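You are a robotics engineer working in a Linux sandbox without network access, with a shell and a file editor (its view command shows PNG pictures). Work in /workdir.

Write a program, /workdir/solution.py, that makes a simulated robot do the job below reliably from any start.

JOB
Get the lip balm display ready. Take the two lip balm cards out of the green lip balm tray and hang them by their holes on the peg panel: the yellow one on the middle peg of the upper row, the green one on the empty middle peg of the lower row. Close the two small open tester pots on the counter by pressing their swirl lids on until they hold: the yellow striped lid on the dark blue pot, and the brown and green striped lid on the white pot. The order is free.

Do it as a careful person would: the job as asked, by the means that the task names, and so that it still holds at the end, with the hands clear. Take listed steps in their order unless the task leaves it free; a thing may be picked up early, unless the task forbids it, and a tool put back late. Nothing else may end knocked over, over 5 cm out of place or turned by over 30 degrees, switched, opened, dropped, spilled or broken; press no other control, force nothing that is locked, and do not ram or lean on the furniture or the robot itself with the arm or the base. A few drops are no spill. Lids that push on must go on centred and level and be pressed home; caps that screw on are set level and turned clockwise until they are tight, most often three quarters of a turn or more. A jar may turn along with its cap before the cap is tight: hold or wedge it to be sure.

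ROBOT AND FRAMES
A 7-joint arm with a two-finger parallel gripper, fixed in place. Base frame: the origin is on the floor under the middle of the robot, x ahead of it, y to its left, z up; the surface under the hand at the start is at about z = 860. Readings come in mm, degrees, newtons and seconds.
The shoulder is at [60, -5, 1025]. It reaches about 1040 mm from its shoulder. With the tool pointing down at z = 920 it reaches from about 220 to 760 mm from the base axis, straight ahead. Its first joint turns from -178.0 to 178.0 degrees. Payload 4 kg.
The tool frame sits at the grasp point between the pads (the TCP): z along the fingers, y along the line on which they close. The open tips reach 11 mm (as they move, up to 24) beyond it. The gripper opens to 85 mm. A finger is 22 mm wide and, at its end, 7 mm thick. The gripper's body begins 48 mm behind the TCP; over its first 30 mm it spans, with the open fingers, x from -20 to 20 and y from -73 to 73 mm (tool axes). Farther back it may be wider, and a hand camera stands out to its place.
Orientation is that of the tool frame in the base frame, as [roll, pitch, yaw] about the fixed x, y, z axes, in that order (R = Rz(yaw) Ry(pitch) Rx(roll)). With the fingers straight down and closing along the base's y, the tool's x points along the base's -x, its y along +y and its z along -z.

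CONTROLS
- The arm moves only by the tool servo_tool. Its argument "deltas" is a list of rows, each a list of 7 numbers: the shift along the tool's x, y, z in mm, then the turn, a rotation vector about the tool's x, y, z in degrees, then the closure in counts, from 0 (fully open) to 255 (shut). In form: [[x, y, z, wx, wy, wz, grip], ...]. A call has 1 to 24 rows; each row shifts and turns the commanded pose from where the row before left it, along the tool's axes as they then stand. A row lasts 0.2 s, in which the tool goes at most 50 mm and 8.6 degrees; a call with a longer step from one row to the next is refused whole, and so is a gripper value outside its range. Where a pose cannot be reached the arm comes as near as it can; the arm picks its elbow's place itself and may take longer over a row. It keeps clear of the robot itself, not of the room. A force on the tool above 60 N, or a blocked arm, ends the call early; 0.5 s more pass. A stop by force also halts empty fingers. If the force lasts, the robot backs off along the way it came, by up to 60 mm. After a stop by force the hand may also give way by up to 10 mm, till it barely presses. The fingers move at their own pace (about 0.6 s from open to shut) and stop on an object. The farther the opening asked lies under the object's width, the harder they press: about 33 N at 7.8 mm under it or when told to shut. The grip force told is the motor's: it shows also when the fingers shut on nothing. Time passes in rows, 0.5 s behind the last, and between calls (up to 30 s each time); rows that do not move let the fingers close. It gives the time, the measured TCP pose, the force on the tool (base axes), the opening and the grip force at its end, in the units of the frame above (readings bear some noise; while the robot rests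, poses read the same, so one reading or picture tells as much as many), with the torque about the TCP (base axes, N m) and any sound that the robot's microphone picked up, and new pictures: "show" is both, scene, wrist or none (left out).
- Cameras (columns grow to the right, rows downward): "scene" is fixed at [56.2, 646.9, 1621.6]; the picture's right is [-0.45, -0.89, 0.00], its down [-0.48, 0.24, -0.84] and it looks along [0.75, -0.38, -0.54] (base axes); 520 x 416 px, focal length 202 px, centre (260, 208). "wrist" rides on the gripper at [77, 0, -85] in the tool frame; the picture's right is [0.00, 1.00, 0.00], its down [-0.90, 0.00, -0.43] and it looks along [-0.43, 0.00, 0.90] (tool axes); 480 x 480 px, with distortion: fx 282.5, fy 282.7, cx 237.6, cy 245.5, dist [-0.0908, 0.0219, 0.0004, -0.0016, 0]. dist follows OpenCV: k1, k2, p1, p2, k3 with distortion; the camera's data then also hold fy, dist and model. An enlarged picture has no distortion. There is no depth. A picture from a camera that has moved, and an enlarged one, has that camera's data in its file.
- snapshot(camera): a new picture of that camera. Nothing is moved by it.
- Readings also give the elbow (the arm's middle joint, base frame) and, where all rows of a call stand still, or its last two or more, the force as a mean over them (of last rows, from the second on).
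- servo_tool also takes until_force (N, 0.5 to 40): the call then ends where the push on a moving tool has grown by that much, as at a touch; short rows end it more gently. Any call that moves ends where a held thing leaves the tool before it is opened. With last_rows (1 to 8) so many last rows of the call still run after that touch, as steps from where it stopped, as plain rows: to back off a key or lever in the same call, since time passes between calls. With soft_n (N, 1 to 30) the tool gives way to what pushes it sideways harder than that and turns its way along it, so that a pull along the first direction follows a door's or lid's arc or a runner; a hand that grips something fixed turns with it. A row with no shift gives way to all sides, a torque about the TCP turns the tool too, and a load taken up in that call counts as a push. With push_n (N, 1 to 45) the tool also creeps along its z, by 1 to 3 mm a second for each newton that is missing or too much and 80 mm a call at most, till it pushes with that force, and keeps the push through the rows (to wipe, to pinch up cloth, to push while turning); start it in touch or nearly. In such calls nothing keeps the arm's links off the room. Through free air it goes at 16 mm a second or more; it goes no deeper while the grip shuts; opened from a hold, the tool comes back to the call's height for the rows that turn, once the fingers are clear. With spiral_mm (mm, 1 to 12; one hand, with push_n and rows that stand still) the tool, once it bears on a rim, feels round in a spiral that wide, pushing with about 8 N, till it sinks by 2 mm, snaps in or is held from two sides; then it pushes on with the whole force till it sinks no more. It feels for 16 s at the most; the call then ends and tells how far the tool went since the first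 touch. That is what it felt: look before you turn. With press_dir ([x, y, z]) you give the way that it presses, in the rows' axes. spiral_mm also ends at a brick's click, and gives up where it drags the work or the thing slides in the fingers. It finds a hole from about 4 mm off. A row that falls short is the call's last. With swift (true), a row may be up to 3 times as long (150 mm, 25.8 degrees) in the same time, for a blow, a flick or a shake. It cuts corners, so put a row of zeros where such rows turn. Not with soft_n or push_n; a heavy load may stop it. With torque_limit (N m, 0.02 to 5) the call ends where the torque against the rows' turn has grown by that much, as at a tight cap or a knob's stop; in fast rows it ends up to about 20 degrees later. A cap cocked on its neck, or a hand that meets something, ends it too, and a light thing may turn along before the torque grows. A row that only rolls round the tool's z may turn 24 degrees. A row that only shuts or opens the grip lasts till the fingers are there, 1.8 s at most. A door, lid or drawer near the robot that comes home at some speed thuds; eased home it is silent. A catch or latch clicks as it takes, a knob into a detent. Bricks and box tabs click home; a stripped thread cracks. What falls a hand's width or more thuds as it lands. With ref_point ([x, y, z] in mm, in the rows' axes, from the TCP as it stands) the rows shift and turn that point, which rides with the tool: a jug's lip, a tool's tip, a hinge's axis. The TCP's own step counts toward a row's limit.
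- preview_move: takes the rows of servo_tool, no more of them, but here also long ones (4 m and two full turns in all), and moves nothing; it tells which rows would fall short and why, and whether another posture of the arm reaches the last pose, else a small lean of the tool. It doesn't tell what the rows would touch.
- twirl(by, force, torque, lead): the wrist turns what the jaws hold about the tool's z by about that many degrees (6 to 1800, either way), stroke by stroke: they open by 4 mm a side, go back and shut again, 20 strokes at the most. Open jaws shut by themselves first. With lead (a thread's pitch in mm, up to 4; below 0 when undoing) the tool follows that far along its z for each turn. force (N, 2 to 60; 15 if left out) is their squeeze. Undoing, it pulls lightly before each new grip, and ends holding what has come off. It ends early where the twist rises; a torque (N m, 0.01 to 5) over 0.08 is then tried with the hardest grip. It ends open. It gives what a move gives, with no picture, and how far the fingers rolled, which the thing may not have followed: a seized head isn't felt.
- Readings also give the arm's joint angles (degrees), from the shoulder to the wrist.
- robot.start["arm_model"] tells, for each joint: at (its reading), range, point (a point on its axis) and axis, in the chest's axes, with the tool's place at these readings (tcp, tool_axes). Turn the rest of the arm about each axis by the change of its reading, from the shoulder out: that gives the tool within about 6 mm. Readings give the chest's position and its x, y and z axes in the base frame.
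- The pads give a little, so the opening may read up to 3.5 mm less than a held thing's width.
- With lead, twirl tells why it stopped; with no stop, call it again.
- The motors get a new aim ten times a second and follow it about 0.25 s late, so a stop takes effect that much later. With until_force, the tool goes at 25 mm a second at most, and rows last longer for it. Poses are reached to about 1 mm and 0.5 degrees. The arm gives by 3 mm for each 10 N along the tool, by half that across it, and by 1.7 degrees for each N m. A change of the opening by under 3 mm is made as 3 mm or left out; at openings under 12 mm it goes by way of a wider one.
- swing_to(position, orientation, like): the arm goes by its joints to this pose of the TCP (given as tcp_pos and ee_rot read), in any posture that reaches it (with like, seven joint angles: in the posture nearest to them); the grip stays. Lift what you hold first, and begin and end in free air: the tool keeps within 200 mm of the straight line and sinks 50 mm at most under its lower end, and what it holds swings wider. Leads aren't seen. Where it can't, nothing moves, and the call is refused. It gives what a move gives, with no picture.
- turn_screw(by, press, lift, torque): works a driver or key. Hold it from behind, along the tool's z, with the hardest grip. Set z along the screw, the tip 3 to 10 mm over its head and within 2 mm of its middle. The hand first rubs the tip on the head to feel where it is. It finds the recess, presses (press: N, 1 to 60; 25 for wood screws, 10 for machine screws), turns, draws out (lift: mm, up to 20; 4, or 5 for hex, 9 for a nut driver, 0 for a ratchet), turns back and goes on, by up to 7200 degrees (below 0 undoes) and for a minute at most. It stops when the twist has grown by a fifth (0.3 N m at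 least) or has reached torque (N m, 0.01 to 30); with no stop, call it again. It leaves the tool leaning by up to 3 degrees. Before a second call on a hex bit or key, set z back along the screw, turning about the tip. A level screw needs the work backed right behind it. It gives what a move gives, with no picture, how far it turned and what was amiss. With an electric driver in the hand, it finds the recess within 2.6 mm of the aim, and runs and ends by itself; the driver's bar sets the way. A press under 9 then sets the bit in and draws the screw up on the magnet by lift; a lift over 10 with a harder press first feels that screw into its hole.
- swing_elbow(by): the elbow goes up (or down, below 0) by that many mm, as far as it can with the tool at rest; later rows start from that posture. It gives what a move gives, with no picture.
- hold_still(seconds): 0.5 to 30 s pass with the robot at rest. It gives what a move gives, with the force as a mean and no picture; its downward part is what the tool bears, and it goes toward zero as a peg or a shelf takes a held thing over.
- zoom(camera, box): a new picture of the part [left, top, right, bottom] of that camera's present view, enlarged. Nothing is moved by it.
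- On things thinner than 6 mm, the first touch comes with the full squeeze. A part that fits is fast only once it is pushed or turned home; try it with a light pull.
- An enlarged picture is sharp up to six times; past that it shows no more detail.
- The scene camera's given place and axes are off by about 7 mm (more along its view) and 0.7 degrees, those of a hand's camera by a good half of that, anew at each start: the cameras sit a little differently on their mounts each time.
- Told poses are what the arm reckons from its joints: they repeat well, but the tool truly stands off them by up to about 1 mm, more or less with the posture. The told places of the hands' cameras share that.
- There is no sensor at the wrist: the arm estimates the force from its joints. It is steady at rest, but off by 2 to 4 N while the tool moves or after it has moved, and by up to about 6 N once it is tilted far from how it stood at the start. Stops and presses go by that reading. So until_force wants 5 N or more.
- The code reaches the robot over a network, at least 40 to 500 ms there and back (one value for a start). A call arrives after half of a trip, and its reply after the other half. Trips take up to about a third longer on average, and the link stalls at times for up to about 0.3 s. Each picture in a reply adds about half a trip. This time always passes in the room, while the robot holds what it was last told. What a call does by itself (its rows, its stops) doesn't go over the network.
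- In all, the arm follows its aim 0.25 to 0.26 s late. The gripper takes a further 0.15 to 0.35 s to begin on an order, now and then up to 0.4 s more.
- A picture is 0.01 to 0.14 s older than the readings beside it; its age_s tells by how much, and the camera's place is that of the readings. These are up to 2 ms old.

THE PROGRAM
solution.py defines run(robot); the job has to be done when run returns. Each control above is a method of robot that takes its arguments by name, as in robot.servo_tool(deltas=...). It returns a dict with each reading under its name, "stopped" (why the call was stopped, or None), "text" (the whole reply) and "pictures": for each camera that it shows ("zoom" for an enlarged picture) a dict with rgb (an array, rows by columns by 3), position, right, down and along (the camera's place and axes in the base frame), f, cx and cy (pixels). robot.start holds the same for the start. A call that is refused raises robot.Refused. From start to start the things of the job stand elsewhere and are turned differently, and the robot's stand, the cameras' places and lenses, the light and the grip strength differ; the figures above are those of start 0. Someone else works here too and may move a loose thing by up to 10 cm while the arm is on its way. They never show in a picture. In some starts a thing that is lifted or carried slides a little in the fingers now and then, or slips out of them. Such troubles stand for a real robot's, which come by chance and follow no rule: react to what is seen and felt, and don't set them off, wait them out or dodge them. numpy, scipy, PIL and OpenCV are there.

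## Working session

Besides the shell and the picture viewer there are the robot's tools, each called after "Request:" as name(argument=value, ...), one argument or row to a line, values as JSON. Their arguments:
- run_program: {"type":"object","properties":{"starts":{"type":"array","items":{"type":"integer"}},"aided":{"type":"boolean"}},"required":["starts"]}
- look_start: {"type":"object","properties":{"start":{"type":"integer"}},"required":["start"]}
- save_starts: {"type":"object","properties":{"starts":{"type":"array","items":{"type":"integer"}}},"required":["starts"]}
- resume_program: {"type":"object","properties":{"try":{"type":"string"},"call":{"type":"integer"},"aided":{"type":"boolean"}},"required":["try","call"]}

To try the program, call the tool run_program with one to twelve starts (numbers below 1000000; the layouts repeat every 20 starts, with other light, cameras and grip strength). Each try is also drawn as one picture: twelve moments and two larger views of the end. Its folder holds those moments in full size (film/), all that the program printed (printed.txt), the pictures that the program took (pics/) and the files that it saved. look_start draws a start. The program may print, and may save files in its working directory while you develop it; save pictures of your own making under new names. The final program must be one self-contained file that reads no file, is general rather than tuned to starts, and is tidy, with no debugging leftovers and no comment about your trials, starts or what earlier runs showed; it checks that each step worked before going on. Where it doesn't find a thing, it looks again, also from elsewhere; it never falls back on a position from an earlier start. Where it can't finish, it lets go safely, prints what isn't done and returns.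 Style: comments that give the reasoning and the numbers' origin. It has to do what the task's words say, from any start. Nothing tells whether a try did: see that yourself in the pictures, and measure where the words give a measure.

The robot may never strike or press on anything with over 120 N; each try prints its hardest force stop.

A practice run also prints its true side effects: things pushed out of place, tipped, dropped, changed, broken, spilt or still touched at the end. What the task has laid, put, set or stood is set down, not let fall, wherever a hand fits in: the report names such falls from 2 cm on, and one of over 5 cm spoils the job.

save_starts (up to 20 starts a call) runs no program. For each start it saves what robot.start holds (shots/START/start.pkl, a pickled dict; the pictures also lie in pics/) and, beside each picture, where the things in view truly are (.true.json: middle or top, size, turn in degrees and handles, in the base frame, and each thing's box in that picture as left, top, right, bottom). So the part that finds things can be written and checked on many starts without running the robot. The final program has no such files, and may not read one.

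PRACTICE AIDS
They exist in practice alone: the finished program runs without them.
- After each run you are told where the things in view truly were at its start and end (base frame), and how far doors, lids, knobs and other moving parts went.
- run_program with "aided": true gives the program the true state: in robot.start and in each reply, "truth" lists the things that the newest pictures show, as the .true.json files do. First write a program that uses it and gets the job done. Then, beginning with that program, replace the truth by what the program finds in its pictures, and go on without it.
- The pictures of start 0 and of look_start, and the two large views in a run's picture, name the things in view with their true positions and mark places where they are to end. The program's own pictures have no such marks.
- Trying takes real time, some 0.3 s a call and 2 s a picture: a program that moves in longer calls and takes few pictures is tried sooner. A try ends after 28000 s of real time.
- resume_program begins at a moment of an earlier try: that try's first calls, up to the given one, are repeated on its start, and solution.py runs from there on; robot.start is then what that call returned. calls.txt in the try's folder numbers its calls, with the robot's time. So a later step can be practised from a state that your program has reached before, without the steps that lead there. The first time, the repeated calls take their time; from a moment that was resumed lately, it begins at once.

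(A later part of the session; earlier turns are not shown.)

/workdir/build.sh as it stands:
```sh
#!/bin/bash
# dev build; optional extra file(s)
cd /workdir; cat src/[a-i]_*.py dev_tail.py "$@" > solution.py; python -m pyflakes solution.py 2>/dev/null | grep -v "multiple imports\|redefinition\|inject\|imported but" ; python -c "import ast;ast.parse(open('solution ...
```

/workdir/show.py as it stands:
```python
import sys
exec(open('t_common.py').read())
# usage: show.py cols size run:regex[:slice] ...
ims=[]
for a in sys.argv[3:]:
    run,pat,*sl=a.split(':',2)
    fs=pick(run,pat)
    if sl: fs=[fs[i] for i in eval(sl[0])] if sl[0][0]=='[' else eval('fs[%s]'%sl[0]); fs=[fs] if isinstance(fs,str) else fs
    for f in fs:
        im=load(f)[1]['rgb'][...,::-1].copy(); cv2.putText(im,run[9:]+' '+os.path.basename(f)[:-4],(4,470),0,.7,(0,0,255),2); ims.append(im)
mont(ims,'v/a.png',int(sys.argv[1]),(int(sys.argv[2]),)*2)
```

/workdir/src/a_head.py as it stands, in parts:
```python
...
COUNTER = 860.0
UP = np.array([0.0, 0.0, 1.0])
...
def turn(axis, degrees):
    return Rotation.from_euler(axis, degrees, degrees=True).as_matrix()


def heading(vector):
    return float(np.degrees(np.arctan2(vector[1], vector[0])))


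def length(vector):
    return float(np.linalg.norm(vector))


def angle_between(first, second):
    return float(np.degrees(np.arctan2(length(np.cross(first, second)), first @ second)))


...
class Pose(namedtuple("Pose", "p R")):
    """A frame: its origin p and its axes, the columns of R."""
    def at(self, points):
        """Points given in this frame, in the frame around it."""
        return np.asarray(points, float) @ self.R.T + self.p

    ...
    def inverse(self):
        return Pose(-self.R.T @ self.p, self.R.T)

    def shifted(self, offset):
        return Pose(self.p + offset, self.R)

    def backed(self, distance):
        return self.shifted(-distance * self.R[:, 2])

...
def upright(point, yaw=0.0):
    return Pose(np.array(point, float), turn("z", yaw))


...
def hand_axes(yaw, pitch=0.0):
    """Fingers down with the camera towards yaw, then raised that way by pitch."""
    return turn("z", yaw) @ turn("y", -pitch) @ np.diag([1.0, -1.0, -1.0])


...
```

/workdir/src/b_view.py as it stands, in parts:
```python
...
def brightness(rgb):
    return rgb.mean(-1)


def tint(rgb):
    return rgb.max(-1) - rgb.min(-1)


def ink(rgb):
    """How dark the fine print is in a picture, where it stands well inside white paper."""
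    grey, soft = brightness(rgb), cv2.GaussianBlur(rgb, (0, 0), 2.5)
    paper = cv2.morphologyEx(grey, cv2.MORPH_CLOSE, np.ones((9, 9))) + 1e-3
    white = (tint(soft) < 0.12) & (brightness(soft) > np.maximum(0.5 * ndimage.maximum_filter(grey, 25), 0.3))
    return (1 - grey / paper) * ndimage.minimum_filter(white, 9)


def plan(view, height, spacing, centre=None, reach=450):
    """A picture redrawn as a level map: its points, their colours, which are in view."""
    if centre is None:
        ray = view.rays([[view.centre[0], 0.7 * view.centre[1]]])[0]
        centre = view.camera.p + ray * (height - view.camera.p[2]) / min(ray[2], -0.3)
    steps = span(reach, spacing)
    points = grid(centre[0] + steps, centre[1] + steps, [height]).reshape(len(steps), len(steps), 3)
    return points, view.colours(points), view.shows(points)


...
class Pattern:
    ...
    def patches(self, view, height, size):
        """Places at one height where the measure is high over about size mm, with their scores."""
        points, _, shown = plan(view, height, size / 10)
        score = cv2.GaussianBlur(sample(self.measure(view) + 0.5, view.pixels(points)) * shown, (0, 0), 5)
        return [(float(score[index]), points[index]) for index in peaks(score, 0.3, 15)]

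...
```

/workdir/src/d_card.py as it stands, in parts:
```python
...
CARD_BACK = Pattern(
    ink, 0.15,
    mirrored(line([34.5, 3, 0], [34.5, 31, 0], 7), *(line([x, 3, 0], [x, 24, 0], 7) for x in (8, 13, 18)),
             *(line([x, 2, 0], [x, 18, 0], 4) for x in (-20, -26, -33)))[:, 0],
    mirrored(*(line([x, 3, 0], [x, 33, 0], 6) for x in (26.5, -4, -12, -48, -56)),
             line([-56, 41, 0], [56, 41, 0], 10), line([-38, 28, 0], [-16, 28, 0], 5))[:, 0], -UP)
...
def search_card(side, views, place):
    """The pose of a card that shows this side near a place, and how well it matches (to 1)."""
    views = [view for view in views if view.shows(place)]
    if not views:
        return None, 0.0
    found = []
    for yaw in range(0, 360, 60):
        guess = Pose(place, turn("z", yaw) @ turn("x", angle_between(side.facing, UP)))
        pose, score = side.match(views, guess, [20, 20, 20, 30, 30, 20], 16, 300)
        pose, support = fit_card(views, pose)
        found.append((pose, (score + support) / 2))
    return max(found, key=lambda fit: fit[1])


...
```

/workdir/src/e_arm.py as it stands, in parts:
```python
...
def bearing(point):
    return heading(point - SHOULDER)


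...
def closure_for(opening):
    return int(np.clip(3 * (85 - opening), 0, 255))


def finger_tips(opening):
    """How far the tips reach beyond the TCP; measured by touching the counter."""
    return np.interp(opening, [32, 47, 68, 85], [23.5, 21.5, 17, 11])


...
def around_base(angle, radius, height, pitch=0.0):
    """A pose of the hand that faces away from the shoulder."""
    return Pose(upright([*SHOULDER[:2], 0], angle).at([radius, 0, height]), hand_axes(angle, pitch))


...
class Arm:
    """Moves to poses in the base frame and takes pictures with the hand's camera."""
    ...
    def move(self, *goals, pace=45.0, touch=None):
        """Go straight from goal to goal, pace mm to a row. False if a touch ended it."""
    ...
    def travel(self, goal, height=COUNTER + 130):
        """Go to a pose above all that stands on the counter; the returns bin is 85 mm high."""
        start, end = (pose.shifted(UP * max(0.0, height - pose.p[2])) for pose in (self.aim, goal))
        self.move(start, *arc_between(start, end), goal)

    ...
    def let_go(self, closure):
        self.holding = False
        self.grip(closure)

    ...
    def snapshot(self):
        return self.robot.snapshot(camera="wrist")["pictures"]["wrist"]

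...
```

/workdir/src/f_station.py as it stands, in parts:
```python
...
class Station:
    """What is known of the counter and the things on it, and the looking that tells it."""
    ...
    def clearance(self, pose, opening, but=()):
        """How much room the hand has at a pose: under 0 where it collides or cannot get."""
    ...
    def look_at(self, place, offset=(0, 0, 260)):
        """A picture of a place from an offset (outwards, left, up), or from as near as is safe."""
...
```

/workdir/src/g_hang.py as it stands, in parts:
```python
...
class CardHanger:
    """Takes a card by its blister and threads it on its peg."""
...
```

View /workdir/v/a.png

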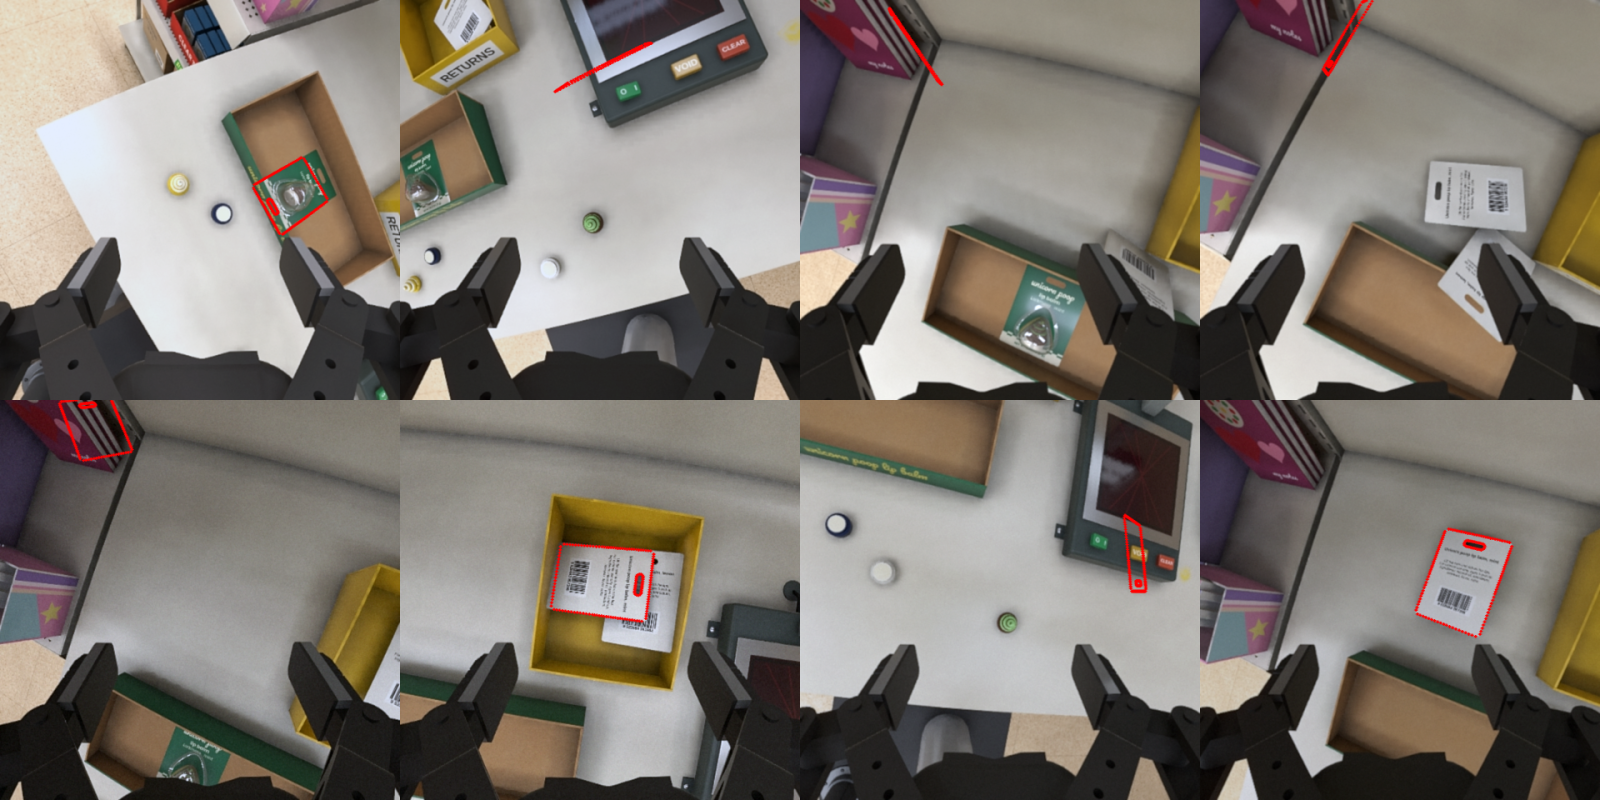

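```bash
cd /workdir && sed -i 's/for index in peaks(score, 0.3, 15)\]/for index in peaks(score, 0.12, 15)]/' src/b_view.py && python t22.py
```

```text
031_start100 [700.0, 87.0, 879.0] 167 [(0.35, 0.88, 22), (0.25, 0.42, 236), (0.25, 0.39, 218), (0.23, 0.41, 296)] 5.3
     [699.42  87.04 878.92] 167
031_start100 [700.0, 87.0, 879.0] 167 [(0.33, 0.78, 22), (0.24, 0.29, 337), (0.2, 0.41, 404), (0.19, 0.32, 431)] 5.4
     [699.47  87.55 876.84] 168
031_start103 [735.0, 165.0, 905.0] 122 [(0.26, 0.26, 11), (0.22, 0.47, 347), (0.22, 0.56, 501), (0.19, 0.41, 273)] 5.6
     [1017.67  667.02  805.09] 84
031_start103 [730.0, 211.0, 893.0] 146 [(0.35, 0.82, 107), (0.3, 0.81, 9), (0.18, 0.42, 251), (0.17, 0.5, 339)] 4.9
     [817.96 264.89 873.78] 161
031_start108 [593.0, -440.0, 879.0] 167 [(0.33, 0.83, 8), (0.28, 0.44, 346), (0.27, 0.42, 406), (0.26, 0.2, 530)] 4.9
     [ 593.75 -441.59  878.71] 165
031_start108 [582.0, -444.0, 879.0] 167 [(0.33, 0.52, 44), (0.28, 0.18, 550), (0.26, 0.46, 450), (0.24, 0.38, 341)] 4.3
     [ 613.07 -387.51  901.4 ] 109
034_start24 [782.0, 230.0, 876.0] 167 [(0.36, 0.41, 24), (0.32, 0.3, 268), (0.3, 0.47, 379), (0.28, 0.28, 246)] 5.6
     [1171.85  190.6   862.81] 153
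034_start24 [782.0, 230.0, 876.0] 167 [(0.33, 0.48, 9), (0.27, 0.34, 235), (0.21, 0.38, 196), (0.2, 0.4, 137)] 6.1
     [780.24 215.44 879.32] 136
```

View /workdir/v/a.png

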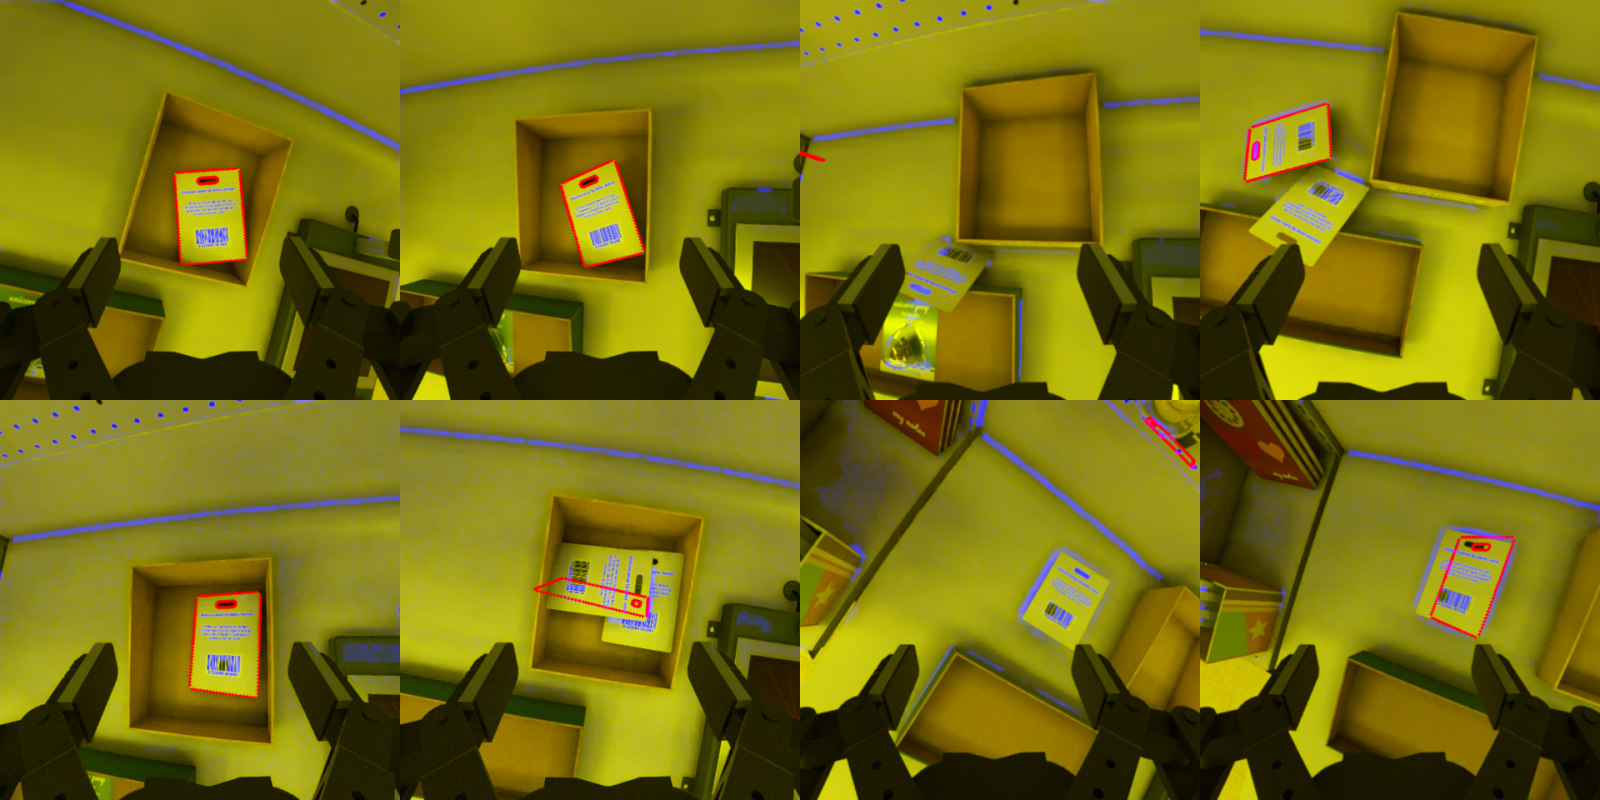

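```bash
cd /workdir && python - <<'E'
p='src/b_view.py'; s=open(p).read()
a=s.index('def ink(rgb)'); b=s.index('def plan(view')
s=s[:a]+'''def ink(rgb):
    """How dark the fine print is in a picture, where it stands well inside white paper."""
    grey, soft = brightness(rgb), cv2.GaussianBlur(rgb, (0, 0), 3.5)
    paper = cv2.morphologyEx(grey, cv2.MORPH_CLOSE, np.ones((11, 11))) + 1e-3
    white = (tint(soft) < 0.12) & (brightness(soft) > np.maximum(0.42 * ndimage.maximum_filter(grey, 25), 0.25))
    # The grain alone makes up to 0.03.
    return cv2.GaussianBlur((1 - grey / paper) * ndimage.minimum_filter(white, 9), (0, 0), 1.5) - 0.03


'''+s[b:]
open(p,'w').write(s)
E
sed -i 's/    ink, 0.15,/    ink, 0.08,/' src/d_card.py; python t22.py; sed -i 's/for yaw in range(0, 360, 60):/for yaw in range(0, 360, 30):/; s/\[20, 20, 20, 30, 30, 20\], 16, 300)/[16, 16, 15, 25, 25, 12], 16, 250)/' src/d_card.py;  python t22.py
```

```text
031_start100 [700.0, 87.0, 879.0] 167 [(0.45, 0.97, 11), (0.41, 0.51, 485), (0.38, 0.33, 445), (0.37, 0.6, 323)] 3.8
     [699.41  87.03 878.93] 167
031_start100 [700.0, 87.0, 879.0] 167 [(0.58, 0.42, 330), (0.48, 0.64, 582), (0.47, 0.55, 434), (0.42, 0.86, 12)] 4.4
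     [699.45  87.54 876.87] 168
031_start103 [735.0, 165.0, 905.0] 122 [(0.47, 0.49, 518), (0.46, 0.42, 415), (0.39, 0.51, 355), (0.39, 0.3, 14)] 3.7
     [782.33 435.7  964.95] 131
031_start103 [730.0, 211.0, 893.0] 146 [(0.44, 0.95, 110), (0.43, 0.97, 34), (0.42, 0.54, 397), (0.36, 0.43, 317)] 3.7
     [730.72 210.35 893.48] 146
031_start108 [593.0, -440.0, 879.0] 167 [(0.57, 0.47, 359), (0.48, 0.51, 467), (0.48, 0.72, 592), (0.44, 0.98, 8)] 3.7
     [ 593.77 -441.6   878.58] 165
031_start108 [582.0, -444.0, 879.0] 167 [(0.49, 0.97, 42), (0.41, 0.42, 487), (0.36, 0.53, 164), (0.34, 0.45, 424)] 3.0
     [ 633.91 -412.36  882.12] 171
034_start24 [782.0, 230.0, 876.0] 167 [(0.5, 0.54, 289), (0.48, 0.84, 24), (0.4, 0.41, 83), (0.4, 0.41, 292)] 5.6
     [780.   231.35 876.03] 168
034_start24 [782.0, 230.0, 876.0] 167 [(0.51, 0.64, 404), (0.48, 0.45, 270), (0.47, 0.94, 17), (0.39, 0.33, 228)] 4.3
     [779.69 232.1  877.52] 168
031_start100 [700.0, 87.0, 879.0] 167 [(0.45, 0.97, 11), (0.41, 0.47, 485), (0.38, 0.36, 445), (0.37, 0.57, 323)] 6.6
     [699.42  87.02 878.93] 167
031_start100 [700.0, 87.0, 879.0] 167 [(0.58, 0.43, 330), (0.48, 0.66, 582), (0.47, 0.43, 434), (0.42, 0.87, 12)] 8.4
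     [699.49  87.56 876.83] 168
031_start103 [735.0, 165.0, 905.0] 122 [(0.47, 0.55, 518), (0.46, 0.59, 415), (0.39, 0.56, 355), (0.39, 0.32, 14)] 7.3
     [942.85 537.51 876.64] 135
031_start103 [730.0, 211.0, 893.0] 146 [(0.44, 0.95, 110), (0.43, 0.97, 34), (0.42, 0.58, 397), (0.36, 0.46, 317)] 7.2
     [730.72 210.36 893.46] 146
031_start108 [593.0, -440.0, 879.0] 167 [(0.57, 0.46, 359), (0.48, 0.46, 467), (0.48, 0.7, 592), (0.44, 0.98, 8)] 7.4
     [ 593.77 -441.6   878.59] 165
031_start108 [582.0, -444.0, 879.0] 167 [(0.49, 0.97, 42), (0.41, 0.62, 487), (0.36, 0.6, 164), (0.34, 0.45, 424)] 6.0
     [ 633.92 -412.36  882.12] 171
034_start24 [782.0, 230.0, 876.0] 167 [(0.5, 0.49, 289), (0.48, 0.84, 24), (0.4, 0.35, 83), (0.4, 0.39, 292)] 10.8
     [779.98 231.35 876.03] 168
034_start24 [782.0, 230.0, 876.0] 167 [(0.51, 0.63, 404), (0.48, 0.45, 270), (0.47, 0.94, 17), (0.39, 0.41, 228)] 8.3
     [779.69 232.1  877.51] 168
```

```bash
cd /workdir && sed -i 's/for yaw in range(0, 360, 30):/for yaw in range(0, 360, 60):/; s/\[16, 16, 15, 25, 25, 12\], 16, 250)/[20, 20, 20, 30, 30, 20], 16, 300)/' src/d_card.py; cat > xb.py <<'E'
def boot(robot,card=None):
    robot.start=robot.servo_tool(deltas=[[0]*7],show='wrist'); arm=Arm(robot)
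    if arm.aim.p[2]<1100: arm.move(arm.aim.shifted((1100-arm.aim.p[2])*UP))
    arm.travel(around_base(bearing(arm.aim.p),385,1220,22))
    station=Station(arm); return arm,station,CardHanger(station)
def back(station,place):
    v=station.look_at(place,(20,0,280)); r=[search_card(CARD_BACK,[v],p) for p in [place]+[p for s,p in CARD_BACK.patches(v,COUNTER+30,40) if length(p-place)<80][:2]]
    pose,q=max(r,key=lambda x:x[1]); loc=station.counter.inverse()*pose
    print('BACK',loc.p,'x',loc.R[:,0].round(2)*100,'n',loc.R[:,2].round(2)*100,'tilt',round(angle_between(pose.R[:,2],UP)),round(q,2)); return pose
def lies(name):
    t=SPY.T[name]; return t['centre'],t['yaw'],t['tilt']
E
cat > x10.py <<'E'
def _run(robot):
    arm,station,h=boot(robot); nm='mint lip balm'
    pose=back(station,np.array([782.,230,890]))
    def snap():
        r=robot.snapshot(camera='wrist'); print('T',lies(nm),arm.pose.p,arm.reply['ft_force'])
    for pt,name in (([-24,38,0],'side'),([-56,0,0],'foot')):
        arm.let_go(255); p=pose.at(pt); 
        out=pose.R@(np.array(pt)-[-24,0,0]); yaw=heading(out)+90
        yaw=min((yaw+k*180 for k in (-2,-1,0,1,2)),key=lambda a:abs(a-bearing(p)))
        top=Pose(p,hand_axes(yaw)).backed(24)
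        print('room',station.clearance(top.shifted(-25*UP),0))
        arm.travel(top.shifted(15*UP)); snap()
        for z in (20,12,6):
            arm.move(top.shifted((COUNTER+z-p[2])*UP),pace=3,touch=6); snap()
        arm.move(top.shifted(10*UP),pace=3); snap()
        arm.move(top.shifted(90*UP)); arm.let_go(0); pose=back(station,pose.p)
E
./build.sh xb.py x10.py
```

```text
(no output)
```

Request:
resume_program(
  try="034_start24",
  call=68,
  aided=true,
)

```text
start 24: the program ran to its end; ended at 175 s after 18 calls; force stops 0; side effects: none; picture: runs/035_start24/film.png
truly, at the start (base frame, mm): lemon lip balm middle [563.0, 287.0, 880.0], turned -89.0 degrees; upper middle peg top [868.0, 110.0, 1360.0], turned -90.0 degrees; mint lip balm middle [563.0, 185.0, 880.0], turned -89.0 degrees; lower middle peg top [845.0, 110.0, 1180.0], turned -90.0 degrees; lemon lip balm tester middle [401.0, 203.0, 866.0], turned 87.0 degrees; mint lip balm tester middle [350.0, 135.0, 866.0], turned 81.0 degrees; price checker switch middle [456.0, -162.0, 899.0], turned to 12.0 degrees (shut -12.0, open 12.0); void key middle [456.0, -240.0, 898.0], slid to -0.0 (shut 0.0, open 3.0); clear key middle [456.0, -300.0, 898.0], slid to -0.0 (shut 0.0, open 3.0); mint swirl lid middle [310.0, -50.0, 873.0], turned -90.0 degrees; lip balm tray middle [563.0, 180.0, 890.0], turned -90.0 degrees; returns bin middle [793.0, 10.0, 902.0], turned -90.0 degrees; mint lip balm middle [864.0, -110.0, 1307.0], turned -90.0 degrees
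truly, at the end (base frame, mm): lemon lip balm middle [838.0, 110.0, 1307.0], turned -90.0 degrees; upper middle peg top [868.0, 110.0, 1360.0], turned -90.0 degrees; mint lip balm middle [782.0, 230.0, 876.0], turned 89.0 degrees; lemon lip balm tester middle [401.0, 203.0, 866.0], turned 87.0 degrees; mint lip balm tester middle [350.0, 135.0, 866.0], turned 81.0 degrees; lemon lip balm middle [864.0, 330.0, 1127.0], turned -90.0 degrees; lemon lip balm middle [910.0, 330.0, 1127.0], turned -90.0 degrees; lip balm tray middle [563.0, 180.0, 890.0], turned -90.0 degrees; returns bin middle [793.0, 10.0, 902.0], turned -90.0 degrees; lemon lip balm middle [864.0, 330.0, 1307.0], turned -90.0 degrees; lemon lip balm middle [911.0, 110.0, 1307.0], turned -90.0 degrees; lemon lip balm middle [910.0, 330.0, 1307.0], turned -90.0 degrees; memo pad middle [649.0, 571.0, 926.0], turned -90.0 degrees; memo pad middle [662.0, 575.0, 926.0], turned -90.0 degrees; memo pad middle [636.0, 575.0, 926.0], turned -90.0 degrees; memo pad middle [623.0, 571.0, 926.0], turned -90.0 degrees
truly, parts that move: price checker switch turns from -12 (shut) to 12 (open) degrees: 12 at the start, 12 to 12 on the way, 12 at the end; void key slides from 0 (shut) to 3 (open) mm: -0 at the start, -0 to -0 on the way, -0 at the end; clear key slides from 0 (shut) to 3 (open) mm: -0 at the start, -0 to -0 on the way, -0 at the end
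BACK [-19.8 113.   32.3] x [100.  -1.  -5.] n [ -5. -21. -98.] tilt 168 0.97
room -inf
Traceback (most recent call last):
<run_path>.Failed: the arm did not get through (out of reach)
 calls 18 t 175.0
```

```bash
cd /workdir && python - <<'E'
s=open('x10.py').read()
s=s.replace('''        out=pose.R@(np.array(pt)-[-24,0,0]); yaw=heading(out)+90
        yaw=min((yaw+k*180 for k in (-2,-1,0,1,2)),key=lambda a:abs(a-bearing(p)))
        top=Pose(p,hand_axes(yaw)).backed(24)
''','''        top=Pose(p,hand_axes(bearing(p),20)).backed(24)
''')
open('x10.py','w').write(s)
E
./build.sh xb.py x10.py
```

```text
(no output)
```

Request:
resume_program(
  try="034_start24",
  call=68,
  aided=true,
)

```text
start 24: the program ran to its end; ended at 219 s after 46 calls; force stops 0; side effects: none; picture: runs/036_start24/film.png
truly, at the start (base frame, mm): lemon lip balm middle [563.0, 287.0, 880.0], turned -89.0 degrees; upper middle peg top [868.0, 110.0, 1360.0], turned -90.0 degrees; mint lip balm middle [563.0, 185.0, 880.0], turned -89.0 degrees; lower middle peg top [845.0, 110.0, 1180.0], turned -90.0 degrees; lemon lip balm tester middle [401.0, 203.0, 866.0], turned 87.0 degrees; mint lip balm tester middle [350.0, 135.0, 866.0], turned 81.0 degrees; price checker switch middle [456.0, -162.0, 899.0], turned to 12.0 degrees (shut -12.0, open 12.0); void key middle [456.0, -240.0, 898.0], slid to -0.0 (shut 0.0, open 3.0); clear key middle [456.0, -300.0, 898.0], slid to -0.0 (shut 0.0, open 3.0); mint swirl lid middle [310.0, -50.0, 873.0], turned -90.0 degrees; lip balm tray middle [563.0, 180.0, 890.0], turned -90.0 degrees; returns bin middle [793.0, 10.0, 902.0], turned -90.0 degrees; mint lip balm middle [864.0, -110.0, 1307.0], turned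 -90.0 degrees
truly, at the end (base frame, mm): lemon lip balm middle [838.0, 110.0, 1307.0], turned -90.0 degrees; upper middle peg top [868.0, 110.0, 1360.0], turned -90.0 degrees; mint lip balm middle [816.0, 247.0, 876.0], turned 78.0 degrees; lemon lip balm tester middle [401.0, 203.0, 866.0], turned 87.0 degrees; mint lip balm tester middle [350.0, 135.0, 866.0], turned 81.0 degrees; lemon lip balm middle [864.0, 330.0, 1127.0], turned -90.0 degrees; lemon lip balm middle [910.0, 330.0, 1127.0], turned -90.0 degrees; lip balm tray middle [563.0, 180.0, 890.0], turned -90.0 degrees; returns bin middle [793.0, 10.0, 902.0], turned -90.0 degrees; lemon lip balm middle [864.0, 330.0, 1307.0], turned -90.0 degrees; lemon lip balm middle [910.0, 330.0, 1307.0], turned -90.0 degrees; lemon lip balm middle [911.0, 110.0, 1307.0], turned -90.0 degrees; heart journal middle [883.0, 574.0, 941.0], turned -90.0 degrees; heart journal middle [896.0, 571.0, 941.0], turned -90.0 degrees; heart journal middle [908.0, 568.0, 941.0], turned -90.0 degrees; memo pad middle [662.0, 575.0, 926.0], turned -90.0 degrees
truly, parts that move: price checker switch turns from -12 (shut) to 12 (open) degrees: 12 at the start, 12 to 12 on the way, 12 at the end; void key slides from 0 (shut) to 3 (open) mm: -0 at the start, -0 to -0 on the way, -0 at the end; clear key slides from 0 (shut) to 3 (open) mm: -0 at the start, -0 to -0 on the way, -0 at the end
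 76.0, 128) [729.9 252.6 896.3] [-2.8, 2.6, 8.7]
T ([816.0, 247.0, 876.0], 78.0, 167) [730.3 250.7 933.7] [-2.1, 3.1, 0.1]
BACK [ 13.5 130.3  32. ] x [ 98. -20.  -4.] n [ -8. -20. -98.] tilt 168 0.99
 calls 46 t 218.4
```

```bash
cd /workdir && r=$(ls runs | tail -1); grep -v "^ " runs/$r/log.txt | cut -c1-150; python show.py 5 320 $r:snap
```

```text
BACK [-20.5 112.1  32.1] x [100.  -1.  -5.] n [ -5. -21. -98.] tilt 168 0.97
room 19.02046071563136
T ([782.0, 230.0, 876.0], 89.0, 167) [749.1 195.7 939. ] [-1.6, 1.7, 0.6]
T ([787.0, 238.0, 876.0], 77.0, 175) [749.3 194.6 915.4] [-2.2, 1.3, -2.2]
T ([788.0, 233.0, 881.0], 74.0, 140) [748.7 195.5 895.6] [-1.6, 2.9, 0.0]
T ([787.0, 231.0, 884.0], 76.0, 131) [749.3 195.5 891.1] [-1.3, 1.0, 2.9]
T ([792.0, 241.0, 875.0], 70.0, 160) [748.7 196.3 935.5] [-0.2, 1.1, -0.9]
BACK [-10.5 114.5  30.8] x [ 95. -28. -14.] n [ -4.  34. -94.] tilt 160 0.98
room 26.911351275379616
T ([792.0, 241.0, 875.0], 70.0, 160) [731.1 251.1 939. ] [-1.6, 3.1, -1.7]
T ([794.0, 247.0, 888.0], 75.0, 155) [730.2 250.5 905.3] [-2.6, 2.5, 2.6]
T ([788.0, 250.0, 897.0], 78.0, 135) [729.9 251.7 899.5] [-2.2, 1.7, 4.4]
T ([787.0, 251.0, 899.0], 76.0, 128) [729.9 252.6 896.3] [-2.8, 2.6, 8.7]
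T ([816.0, 247.0, 876.0], 78.0, 167) [730.3 250.7 933.7] [-2.1, 3.1, 0.1]
BACK [ 13.5 130.3  32. ] x [ 98. -20.  -4.] n [ -8. -20. -98.] tilt 168 0.99
```

View /workdir/v/a.png

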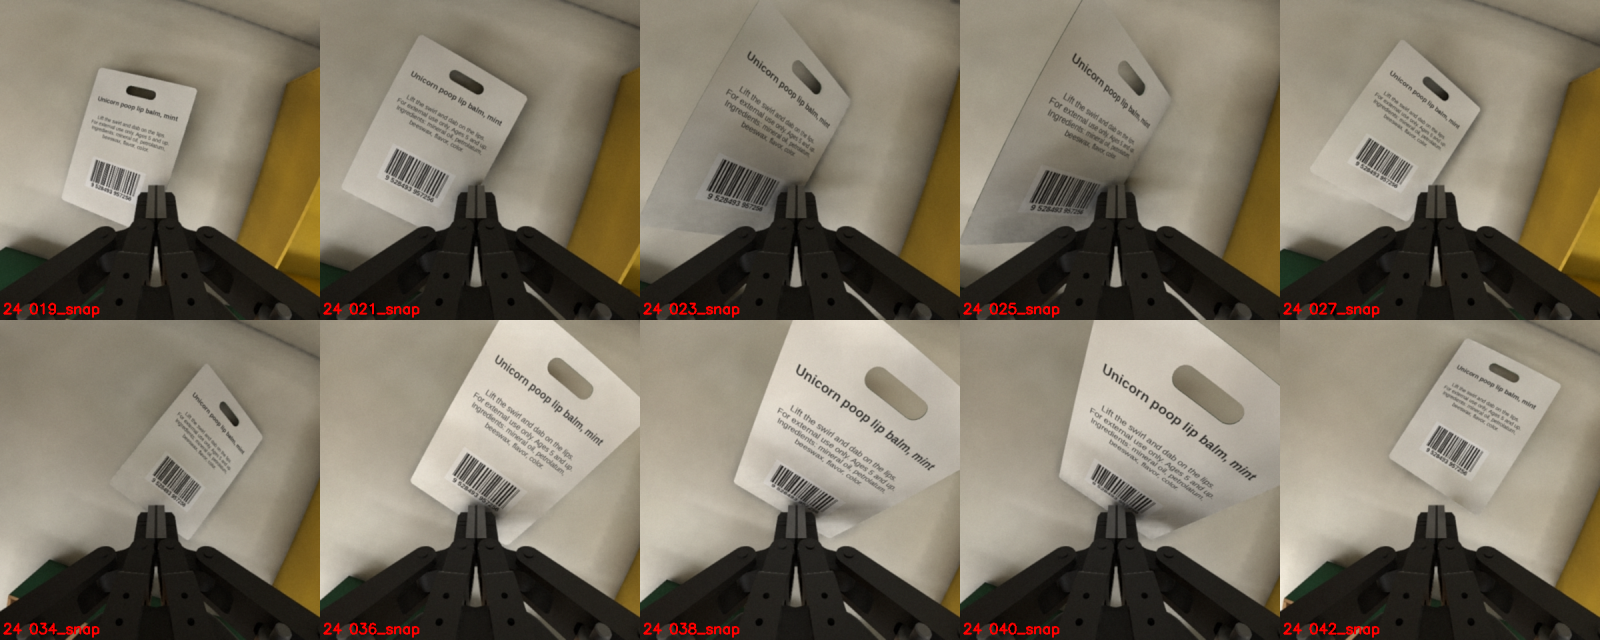

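```bash
cd /workdir && cat > x10.py <<'E'
def straddle(pose,side,spin,lean,roll,height,opening=85):
    """pose of the hand with the pressing finger's tip at that height"""
    level=upright(pose.p,heading(pose.R[:,0]))
    point=pose.at([-24,34*side,0]); s=np.sign(level.R[:,1]@(point-pose.at([-24,0,0])))
    axes=level.R@turn('x',roll*s)@turn('y',lean)@hand_axes(spin)
    k=np.sign(axes[:,1]@level.R[:,1])*s
    return Pose(np.r_[point[:2],COUNTER+height+11*abs(axes[2,0])]-axes@[0,k*42.5,finger_tips(opening)],axes),k
def _run(robot):
    arm,station,h=boot(robot); nm='mint lip balm'
    pose=back(station,np.array([782.,230,890]))
    def snap():
        r=robot.snapshot(camera='wrist'); print('T',lies(nm),arm.pose.p,arm.reply['ft_force'],arm.reply['grip_width'],arm.reply['gripper_force'],arm.heard)
    opts=[]
    for a in product((1,-1),(0,180),range(-40,41,10),(0,-10,-20)):
        g,k=straddle(pose,*a,7); room=min(station.clearance(g.shifted(u*UP),85) for u in (0,50,100))
        opts.append((min(room,10)-.1*abs(a[2])-.2*abs(a[3]),room,a))
    _,room,a=max(opts); print('opt',a,room); g,k=straddle(pose,*a,7)
    arm.travel(g.shifted(55*UP)); snap()
    arm.move(g.shifted(15*UP),pace=4,touch=6); snap()
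    arm.move(g,pace=4,touch=6); snap(); g=arm.aim
    for w,up in ((70,0),(58,0),(52,4),(46,10),(40,16),(34,20),(31,20)):
        arm.closure=closure_for(w); arm.move(g.backed(finger_tips(w)-11).shifted(up*UP),pace=2); snap()
        if arm.reply['gripper_force']>12: break
    arm.move(arm.aim.shifted(60*UP)); snap()
E
./build.sh xb.py x10.py
```

```text
(no output)
```

Request:
resume_program(
  try="034_start24",
  call=68,
  aided=true,
)

```text
start 24: the program ran to its end; ended at 190 s after 29 calls; force stops 0; side effects: balm is still touched; picture: runs/037_start24/film.png
truly, at the start (base frame, mm): lemon lip balm middle [563.0, 287.0, 880.0], turned -89.0 degrees; upper middle peg top [868.0, 110.0, 1360.0], turned -90.0 degrees; mint lip balm middle [563.0, 185.0, 880.0], turned -89.0 degrees; lower middle peg top [845.0, 110.0, 1180.0], turned -90.0 degrees; lemon lip balm tester middle [401.0, 203.0, 866.0], turned 87.0 degrees; mint lip balm tester middle [350.0, 135.0, 866.0], turned 81.0 degrees; price checker switch middle [456.0, -162.0, 899.0], turned to 12.0 degrees (shut -12.0, open 12.0); void key middle [456.0, -240.0, 898.0], slid to -0.0 (shut 0.0, open 3.0); clear key middle [456.0, -300.0, 898.0], slid to -0.0 (shut 0.0, open 3.0); mint swirl lid middle [310.0, -50.0, 873.0], turned -90.0 degrees; lip balm tray middle [563.0, 180.0, 890.0], turned -90.0 degrees; returns bin middle [793.0, 10.0, 902.0], turned -90.0 degrees; mint lip balm middle [864.0, -110.0, 1307.0], turned -90.0 degrees
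truly, at the end (base frame, mm): lemon lip balm middle [838.0, 110.0, 1307.0], turned -90.0 degrees; upper middle peg top [868.0, 110.0, 1360.0], turned -90.0 degrees; mint lip balm middle [786.0, 225.0, 884.0], turned 94.0 degrees; lemon lip balm tester middle [401.0, 203.0, 866.0], turned 87.0 degrees; mint lip balm tester middle [350.0, 135.0, 866.0], turned 81.0 degrees; lip balm tray middle [563.0, 180.0, 890.0], turned -90.0 degrees; returns bin middle [793.0, 10.0, 902.0], turned -90.0 degrees; lemon lip balm middle [864.0, 330.0, 1127.0], turned -90.0 degrees; lemon lip balm middle [910.0, 330.0, 1127.0], turned -90.0 degrees; memo pad middle [649.0, 571.0, 926.0], turned -90.0 degrees; memo pad middle [662.0, 575.0, 926.0], turned -90.0 degrees; memo pad middle [636.0, 575.0, 926.0], turned -90.0 degrees; memo pad middle [623.0, 571.0, 926.0], turned -90.0 degrees; memo pad middle [610.0, 575.0, 926.0], turned -90.0 degrees; memo pad box middle [623.0, 588.0, 916.0], turned -90.0 degrees; lemon lip balm middle [864.0, 330.0, 1307.0], turned -90.0 degrees
truly, parts that move: price checker switch turns from -12 (shut) to 12 (open) degrees: 12 at the start, 12 to 12 on the way, 12 at the end; void key slides from 0 (shut) to 3 (open) mm: -0 at the start, -0 to -0 on the way, -0 at the end; clear key slides from 0 (shut) to 3 (open) mm: -0 at the start, -0 to -0 on the way, -0 at the end
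2.6, 4.1, 2.4] 53.3 3.3 
Traceback (most recent call last):
<run_path>.Failed: the arm did not get through (stopped in row 4: the held thing left the tool; the commanded pose is now the measured one)
 calls 29 t 189.6
```

```bash
cd /workdir && r=$(ls runs | tail -1); grep -v "^ " runs/$r/log.txt | cut -c1-150; python show.py 6 265 $r:snap
```

```text
BACK [-20.8 110.9  32.2] x [100.  -0.  -4.] n [ -4. -21. -98.] tilt 168 0.97
opt (-1, 0, -10, 0) 21.43042610760088
T ([782.0, 230.0, 876.0], 89.0, 167) [755.  226.1 935.9] [0.1, 1.7, 1.5] 85.1 0.0 
T ([782.0, 229.0, 879.0], 88.0, 161) [755.1 226.4 894.9] [-0.5, 0.4, -0.4] 85.1 0.1 
T ([785.0, 235.0, 884.0], 92.0, 133) [755.2 226.6 881.6] [-3.0, 2.2, 2.5] 85.1 0.1 
T ([784.0, 229.0, 884.0], 92.0, 131) [753.9 227.5 886.1] [-1.8, 4.3, 2.3] 70.7 1.9 
T ([785.0, 224.0, 884.0], 92.0, 131) [754.1 227.3 890.5] [-0.7, 3.8, 4.8] 58.5 2.1 
T ([785.0, 223.0, 885.0], 92.0, 129) [753.5 226.9 893.8] [-2.6, 4.1, 2.4] 53.3 3.3 
Traceback (most recent call last):
<run_path>.Failed: the arm did not get through (stopped in row 4: the held thing left the tool; the commanded pose is now the measured one)
```

View /workdir/v/a.png

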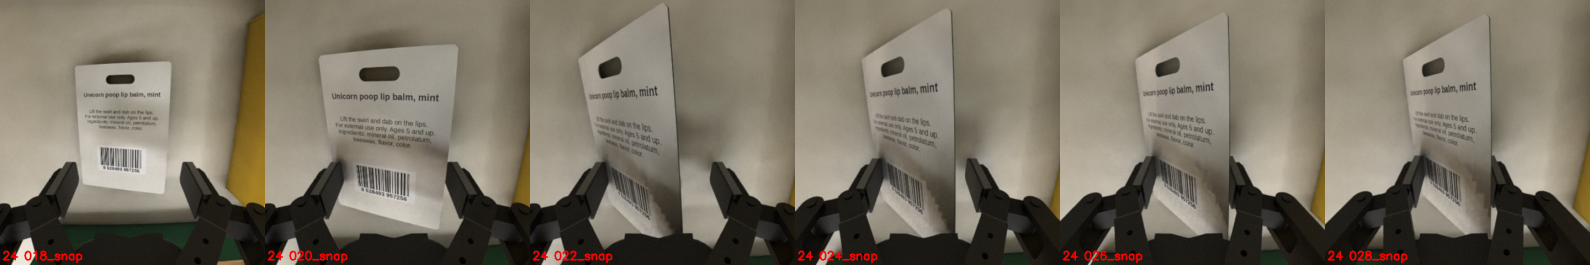

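```bash
cd /workdir && python - <<'E'
s=open('x10.py').read()
a=s.index("    arm.travel(g.shifted(55*UP)); snap()")
s=s[:a]+'''    arm.travel(g.shifted(55*UP))
    arm.move(g,pace=4,touch=6); g=arm.aim; up=0; w=62
    for i in range(16):
        arm.closure=closure_for(w)
        with suppress(Failed): arm.move(g.backed(finger_tips(w)-11).shifted(up*UP),pace=2)
        if arm.reply['stopped']: print('stopped')
        snap()
        if arm.reply['gripper_force']<7: w-=3
        elif up<21: up+=3
        else: break
    with suppress(Failed): arm.move(arm.aim.shifted(60*UP))
    snap()
'''
open('x10.py','w').write(s)
E
./build.sh xb.py x10.py
```

```text
(no output)
```

Request:
resume_program(
  try="034_start24",
  call=68,
  aided=true,
)

```text
start 24: the program ran to its end; ended at 212 s after 52 calls; force stops 0; side effects: none; picture: runs/038_start24/film.png
truly, at the start (base frame, mm): lemon lip balm middle [563.0, 287.0, 880.0], turned -89.0 degrees; upper middle peg top [868.0, 110.0, 1360.0], turned -90.0 degrees; mint lip balm middle [563.0, 185.0, 880.0], turned -89.0 degrees; lower middle peg top [845.0, 110.0, 1180.0], turned -90.0 degrees; lemon lip balm tester middle [401.0, 203.0, 866.0], turned 87.0 degrees; mint lip balm tester middle [350.0, 135.0, 866.0], turned 81.0 degrees; price checker switch middle [456.0, -162.0, 899.0], turned to 12.0 degrees (shut -12.0, open 12.0); void key middle [456.0, -240.0, 898.0], slid to -0.0 (shut 0.0, open 3.0); clear key middle [456.0, -300.0, 898.0], slid to -0.0 (shut 0.0, open 3.0); mint swirl lid middle [310.0, -50.0, 873.0], turned -90.0 degrees; lip balm tray middle [563.0, 180.0, 890.0], turned -90.0 degrees; returns bin middle [793.0, 10.0, 902.0], turned -90.0 degrees; mint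 lip balm middle [864.0, -110.0, 1307.0], turned -90.0 degrees
truly, at the end (base frame, mm): lemon lip balm middle [838.0, 110.0, 1307.0], turned -90.0 degrees; upper middle peg top [868.0, 110.0, 1360.0], turned -90.0 degrees; mint lip balm middle [798.0, 213.0, 876.0], turned 95.0 degrees; lemon lip balm tester middle [401.0, 203.0, 866.0], turned 87.0 degrees; mint lip balm tester middle [350.0, 135.0, 866.0], turned 81.0 degrees; lip balm tray middle [563.0, 180.0, 890.0], turned -90.0 degrees; lemon lip balm middle [864.0, 330.0, 1127.0], turned -90.0 degrees; returns bin middle [793.0, 10.0, 902.0], turned -90.0 degrees; lemon lip balm middle [910.0, 330.0, 1127.0], turned -90.0 degrees; lemon lip balm middle [864.0, 330.0, 1307.0], turned -90.0 degrees; memo pad middle [649.0, 571.0, 926.0], turned -90.0 degrees; memo pad middle [662.0, 575.0, 926.0], turned -90.0 degrees; memo pad middle [636.0, 575.0, 926.0], turned -90.0 degrees; memo pad middle [623.0, 571.0, 926.0], turned -90.0 degrees; lemon lip balm middle [910.0, 330.0, 1307.0], turned -90.0 degrees; memo pad middle [610.0, 575.0, 926.0], turned -90.0 degrees
truly, parts that move: price checker switch turns from -12 (shut) to 12 (open) degrees: 12 at the start, 12 to 12 on the way, 12 at the end; void key slides from 0 (shut) to 3 (open) mm: -0 at the start, -0 to -0 on the way, -0 at the end; clear key slides from 0 (shut) to 3 (open) mm: -0 at the start, -0 to -0 on the way, -0 at the end
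, 2.4, 2.1] 38.9 2.8 
stopped
T ([800.0, 225.0, 900.0], 94.0, 105) [752.4 226.4 908.5] [-1.2, -0.1, 1.4] 35.1 1.7 
T ([797.0, 213.0, 877.0], 94.0, 168) [752.1 226.1 968. ] [-1.2, 0.2, -0.1] 34.8 0.1 
 calls 52 t 211.5
```

```bash
cd /workdir && r=$(ls runs | tail -1); grep -v "^ " runs/$r/log.txt | cut -c1-150; python show.py 6 265 $r:snap:-12:
```

```text
BACK [-20.8 110.7  32.2] x [100.  -0.  -4.] n [ -4. -21. -98.] tilt 168 0.97
opt (-1, 0, -10, 0) 21.34186781421846
T ([785.0, 227.0, 884.0], 94.0, 131) [753.9 228.2 888.6] [-0.8, 4.5, 1.0] 62.9 1.1 
T ([785.0, 225.0, 884.0], 94.0, 130) [753.7 227.3 890.6] [-3.1, 2.1, 6.3] 58.5 3.5 
stopped
T ([785.0, 221.0, 884.0], 92.0, 131) [753.9 225.4 892.6] [-0.9, 1.5, 0.5] 55.9 0.6 
T ([785.0, 221.0, 884.0], 91.0, 131) [754.2 225.9 893.5] [-2.3, -0.8, 7.5] 54.0 3.0 
T ([784.0, 222.0, 884.0], 91.0, 130) [754.2 226.7 894.6] [-0.1, 1.2, 7.3] 52.5 7.9 
T ([784.0, 222.0, 885.0], 91.0, 129) [754.2 227.  895.1] [0.8, 2.0, 4.0] 52.2 6.9 
T ([784.0, 223.0, 886.0], 91.0, 128) [754.  226.9 897.1] [0.0, 2.9, 4.9] 50.0 10.9 
T ([784.0, 223.0, 886.0], 92.0, 127) [753.9 227.1 898. ] [1.2, 2.1, 1.7] 49.6 8.7 
T ([784.0, 224.0, 887.0], 92.0, 126) [753.1 226.9 899.3] [0.0, 2.5, 1.6] 48.5 5.7 
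T ([784.0, 224.0, 888.0], 92.0, 125) [753.3 226.8 901.2] [-2.4, 1.5, 3.9] 46.6 8.2 
T ([784.0, 225.0, 889.0], 92.0, 124) [753.2 226.9 902.2] [-1.6, 1.7, 2.2] 45.9 6.0 
T ([784.0, 226.0, 890.0], 92.0, 122) [753.2 227.3 904.2] [-2.1, 2.6, 3.2] 44.4 8.9 
T ([786.0, 225.0, 892.0], 94.0, 118) [754.1 225.6 907.3] [-2.3, 1.0, 2.3] 42.2 4.3 
T ([792.0, 225.0, 895.0], 93.0, 114) [754.1 225.1 909.7] [0.0, -0.5, 12.5] 40.0 7.1 
T ([797.0, 225.0, 897.0], 92.0, 110) [752.9 226.3 908.7] [-1.7, 2.4, 2.1] 38.9 2.8 
stopped
T ([800.0, 225.0, 900.0], 94.0, 105) [752.4 226.4 908.5] [-1.2, -0.1, 1.4] 35.1 1.7 
T ([797.0, 213.0, 877.0], 94.0, 168) [752.1 226.1 968. ] [-1.2, 0.2, -0.1] 34.8 0.1 
```

View /workdir/v/a.png

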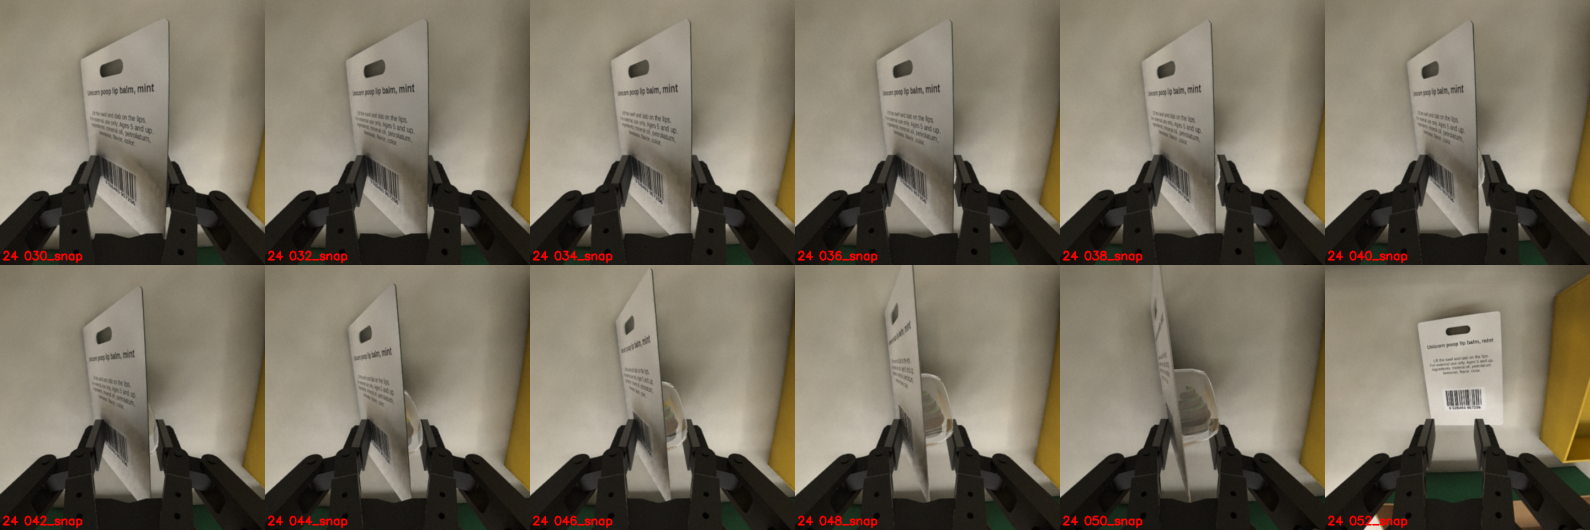

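```bash
cd /workdir && python - <<'E'
s=open('x10.py').read()
a=s.index("    arm.move(g,pace=4,touch=6); g=arm.aim")
s=s[:a]+'''    arm.move(g,pace=4,touch=6); g=arm.aim; up=0; w=59
    for i in range(16):
        arm.closure=closure_for(w)
        with suppress(Failed): arm.move(g.backed(finger_tips(w)-11).shifted(up*UP),pace=6)
        if arm.reply['stopped']: print('stopped')
        snap()
        if arm.reply['gripper_force']<7: w-=3
        elif up<30: up+=10; w-=3
        else: break
    with suppress(Failed): arm.move(arm.aim.shifted(60*UP))
    snap()
'''
open('x10.py','w').write(s)
E
./build.sh xb.py x10.py
```

```text
(no output)
```

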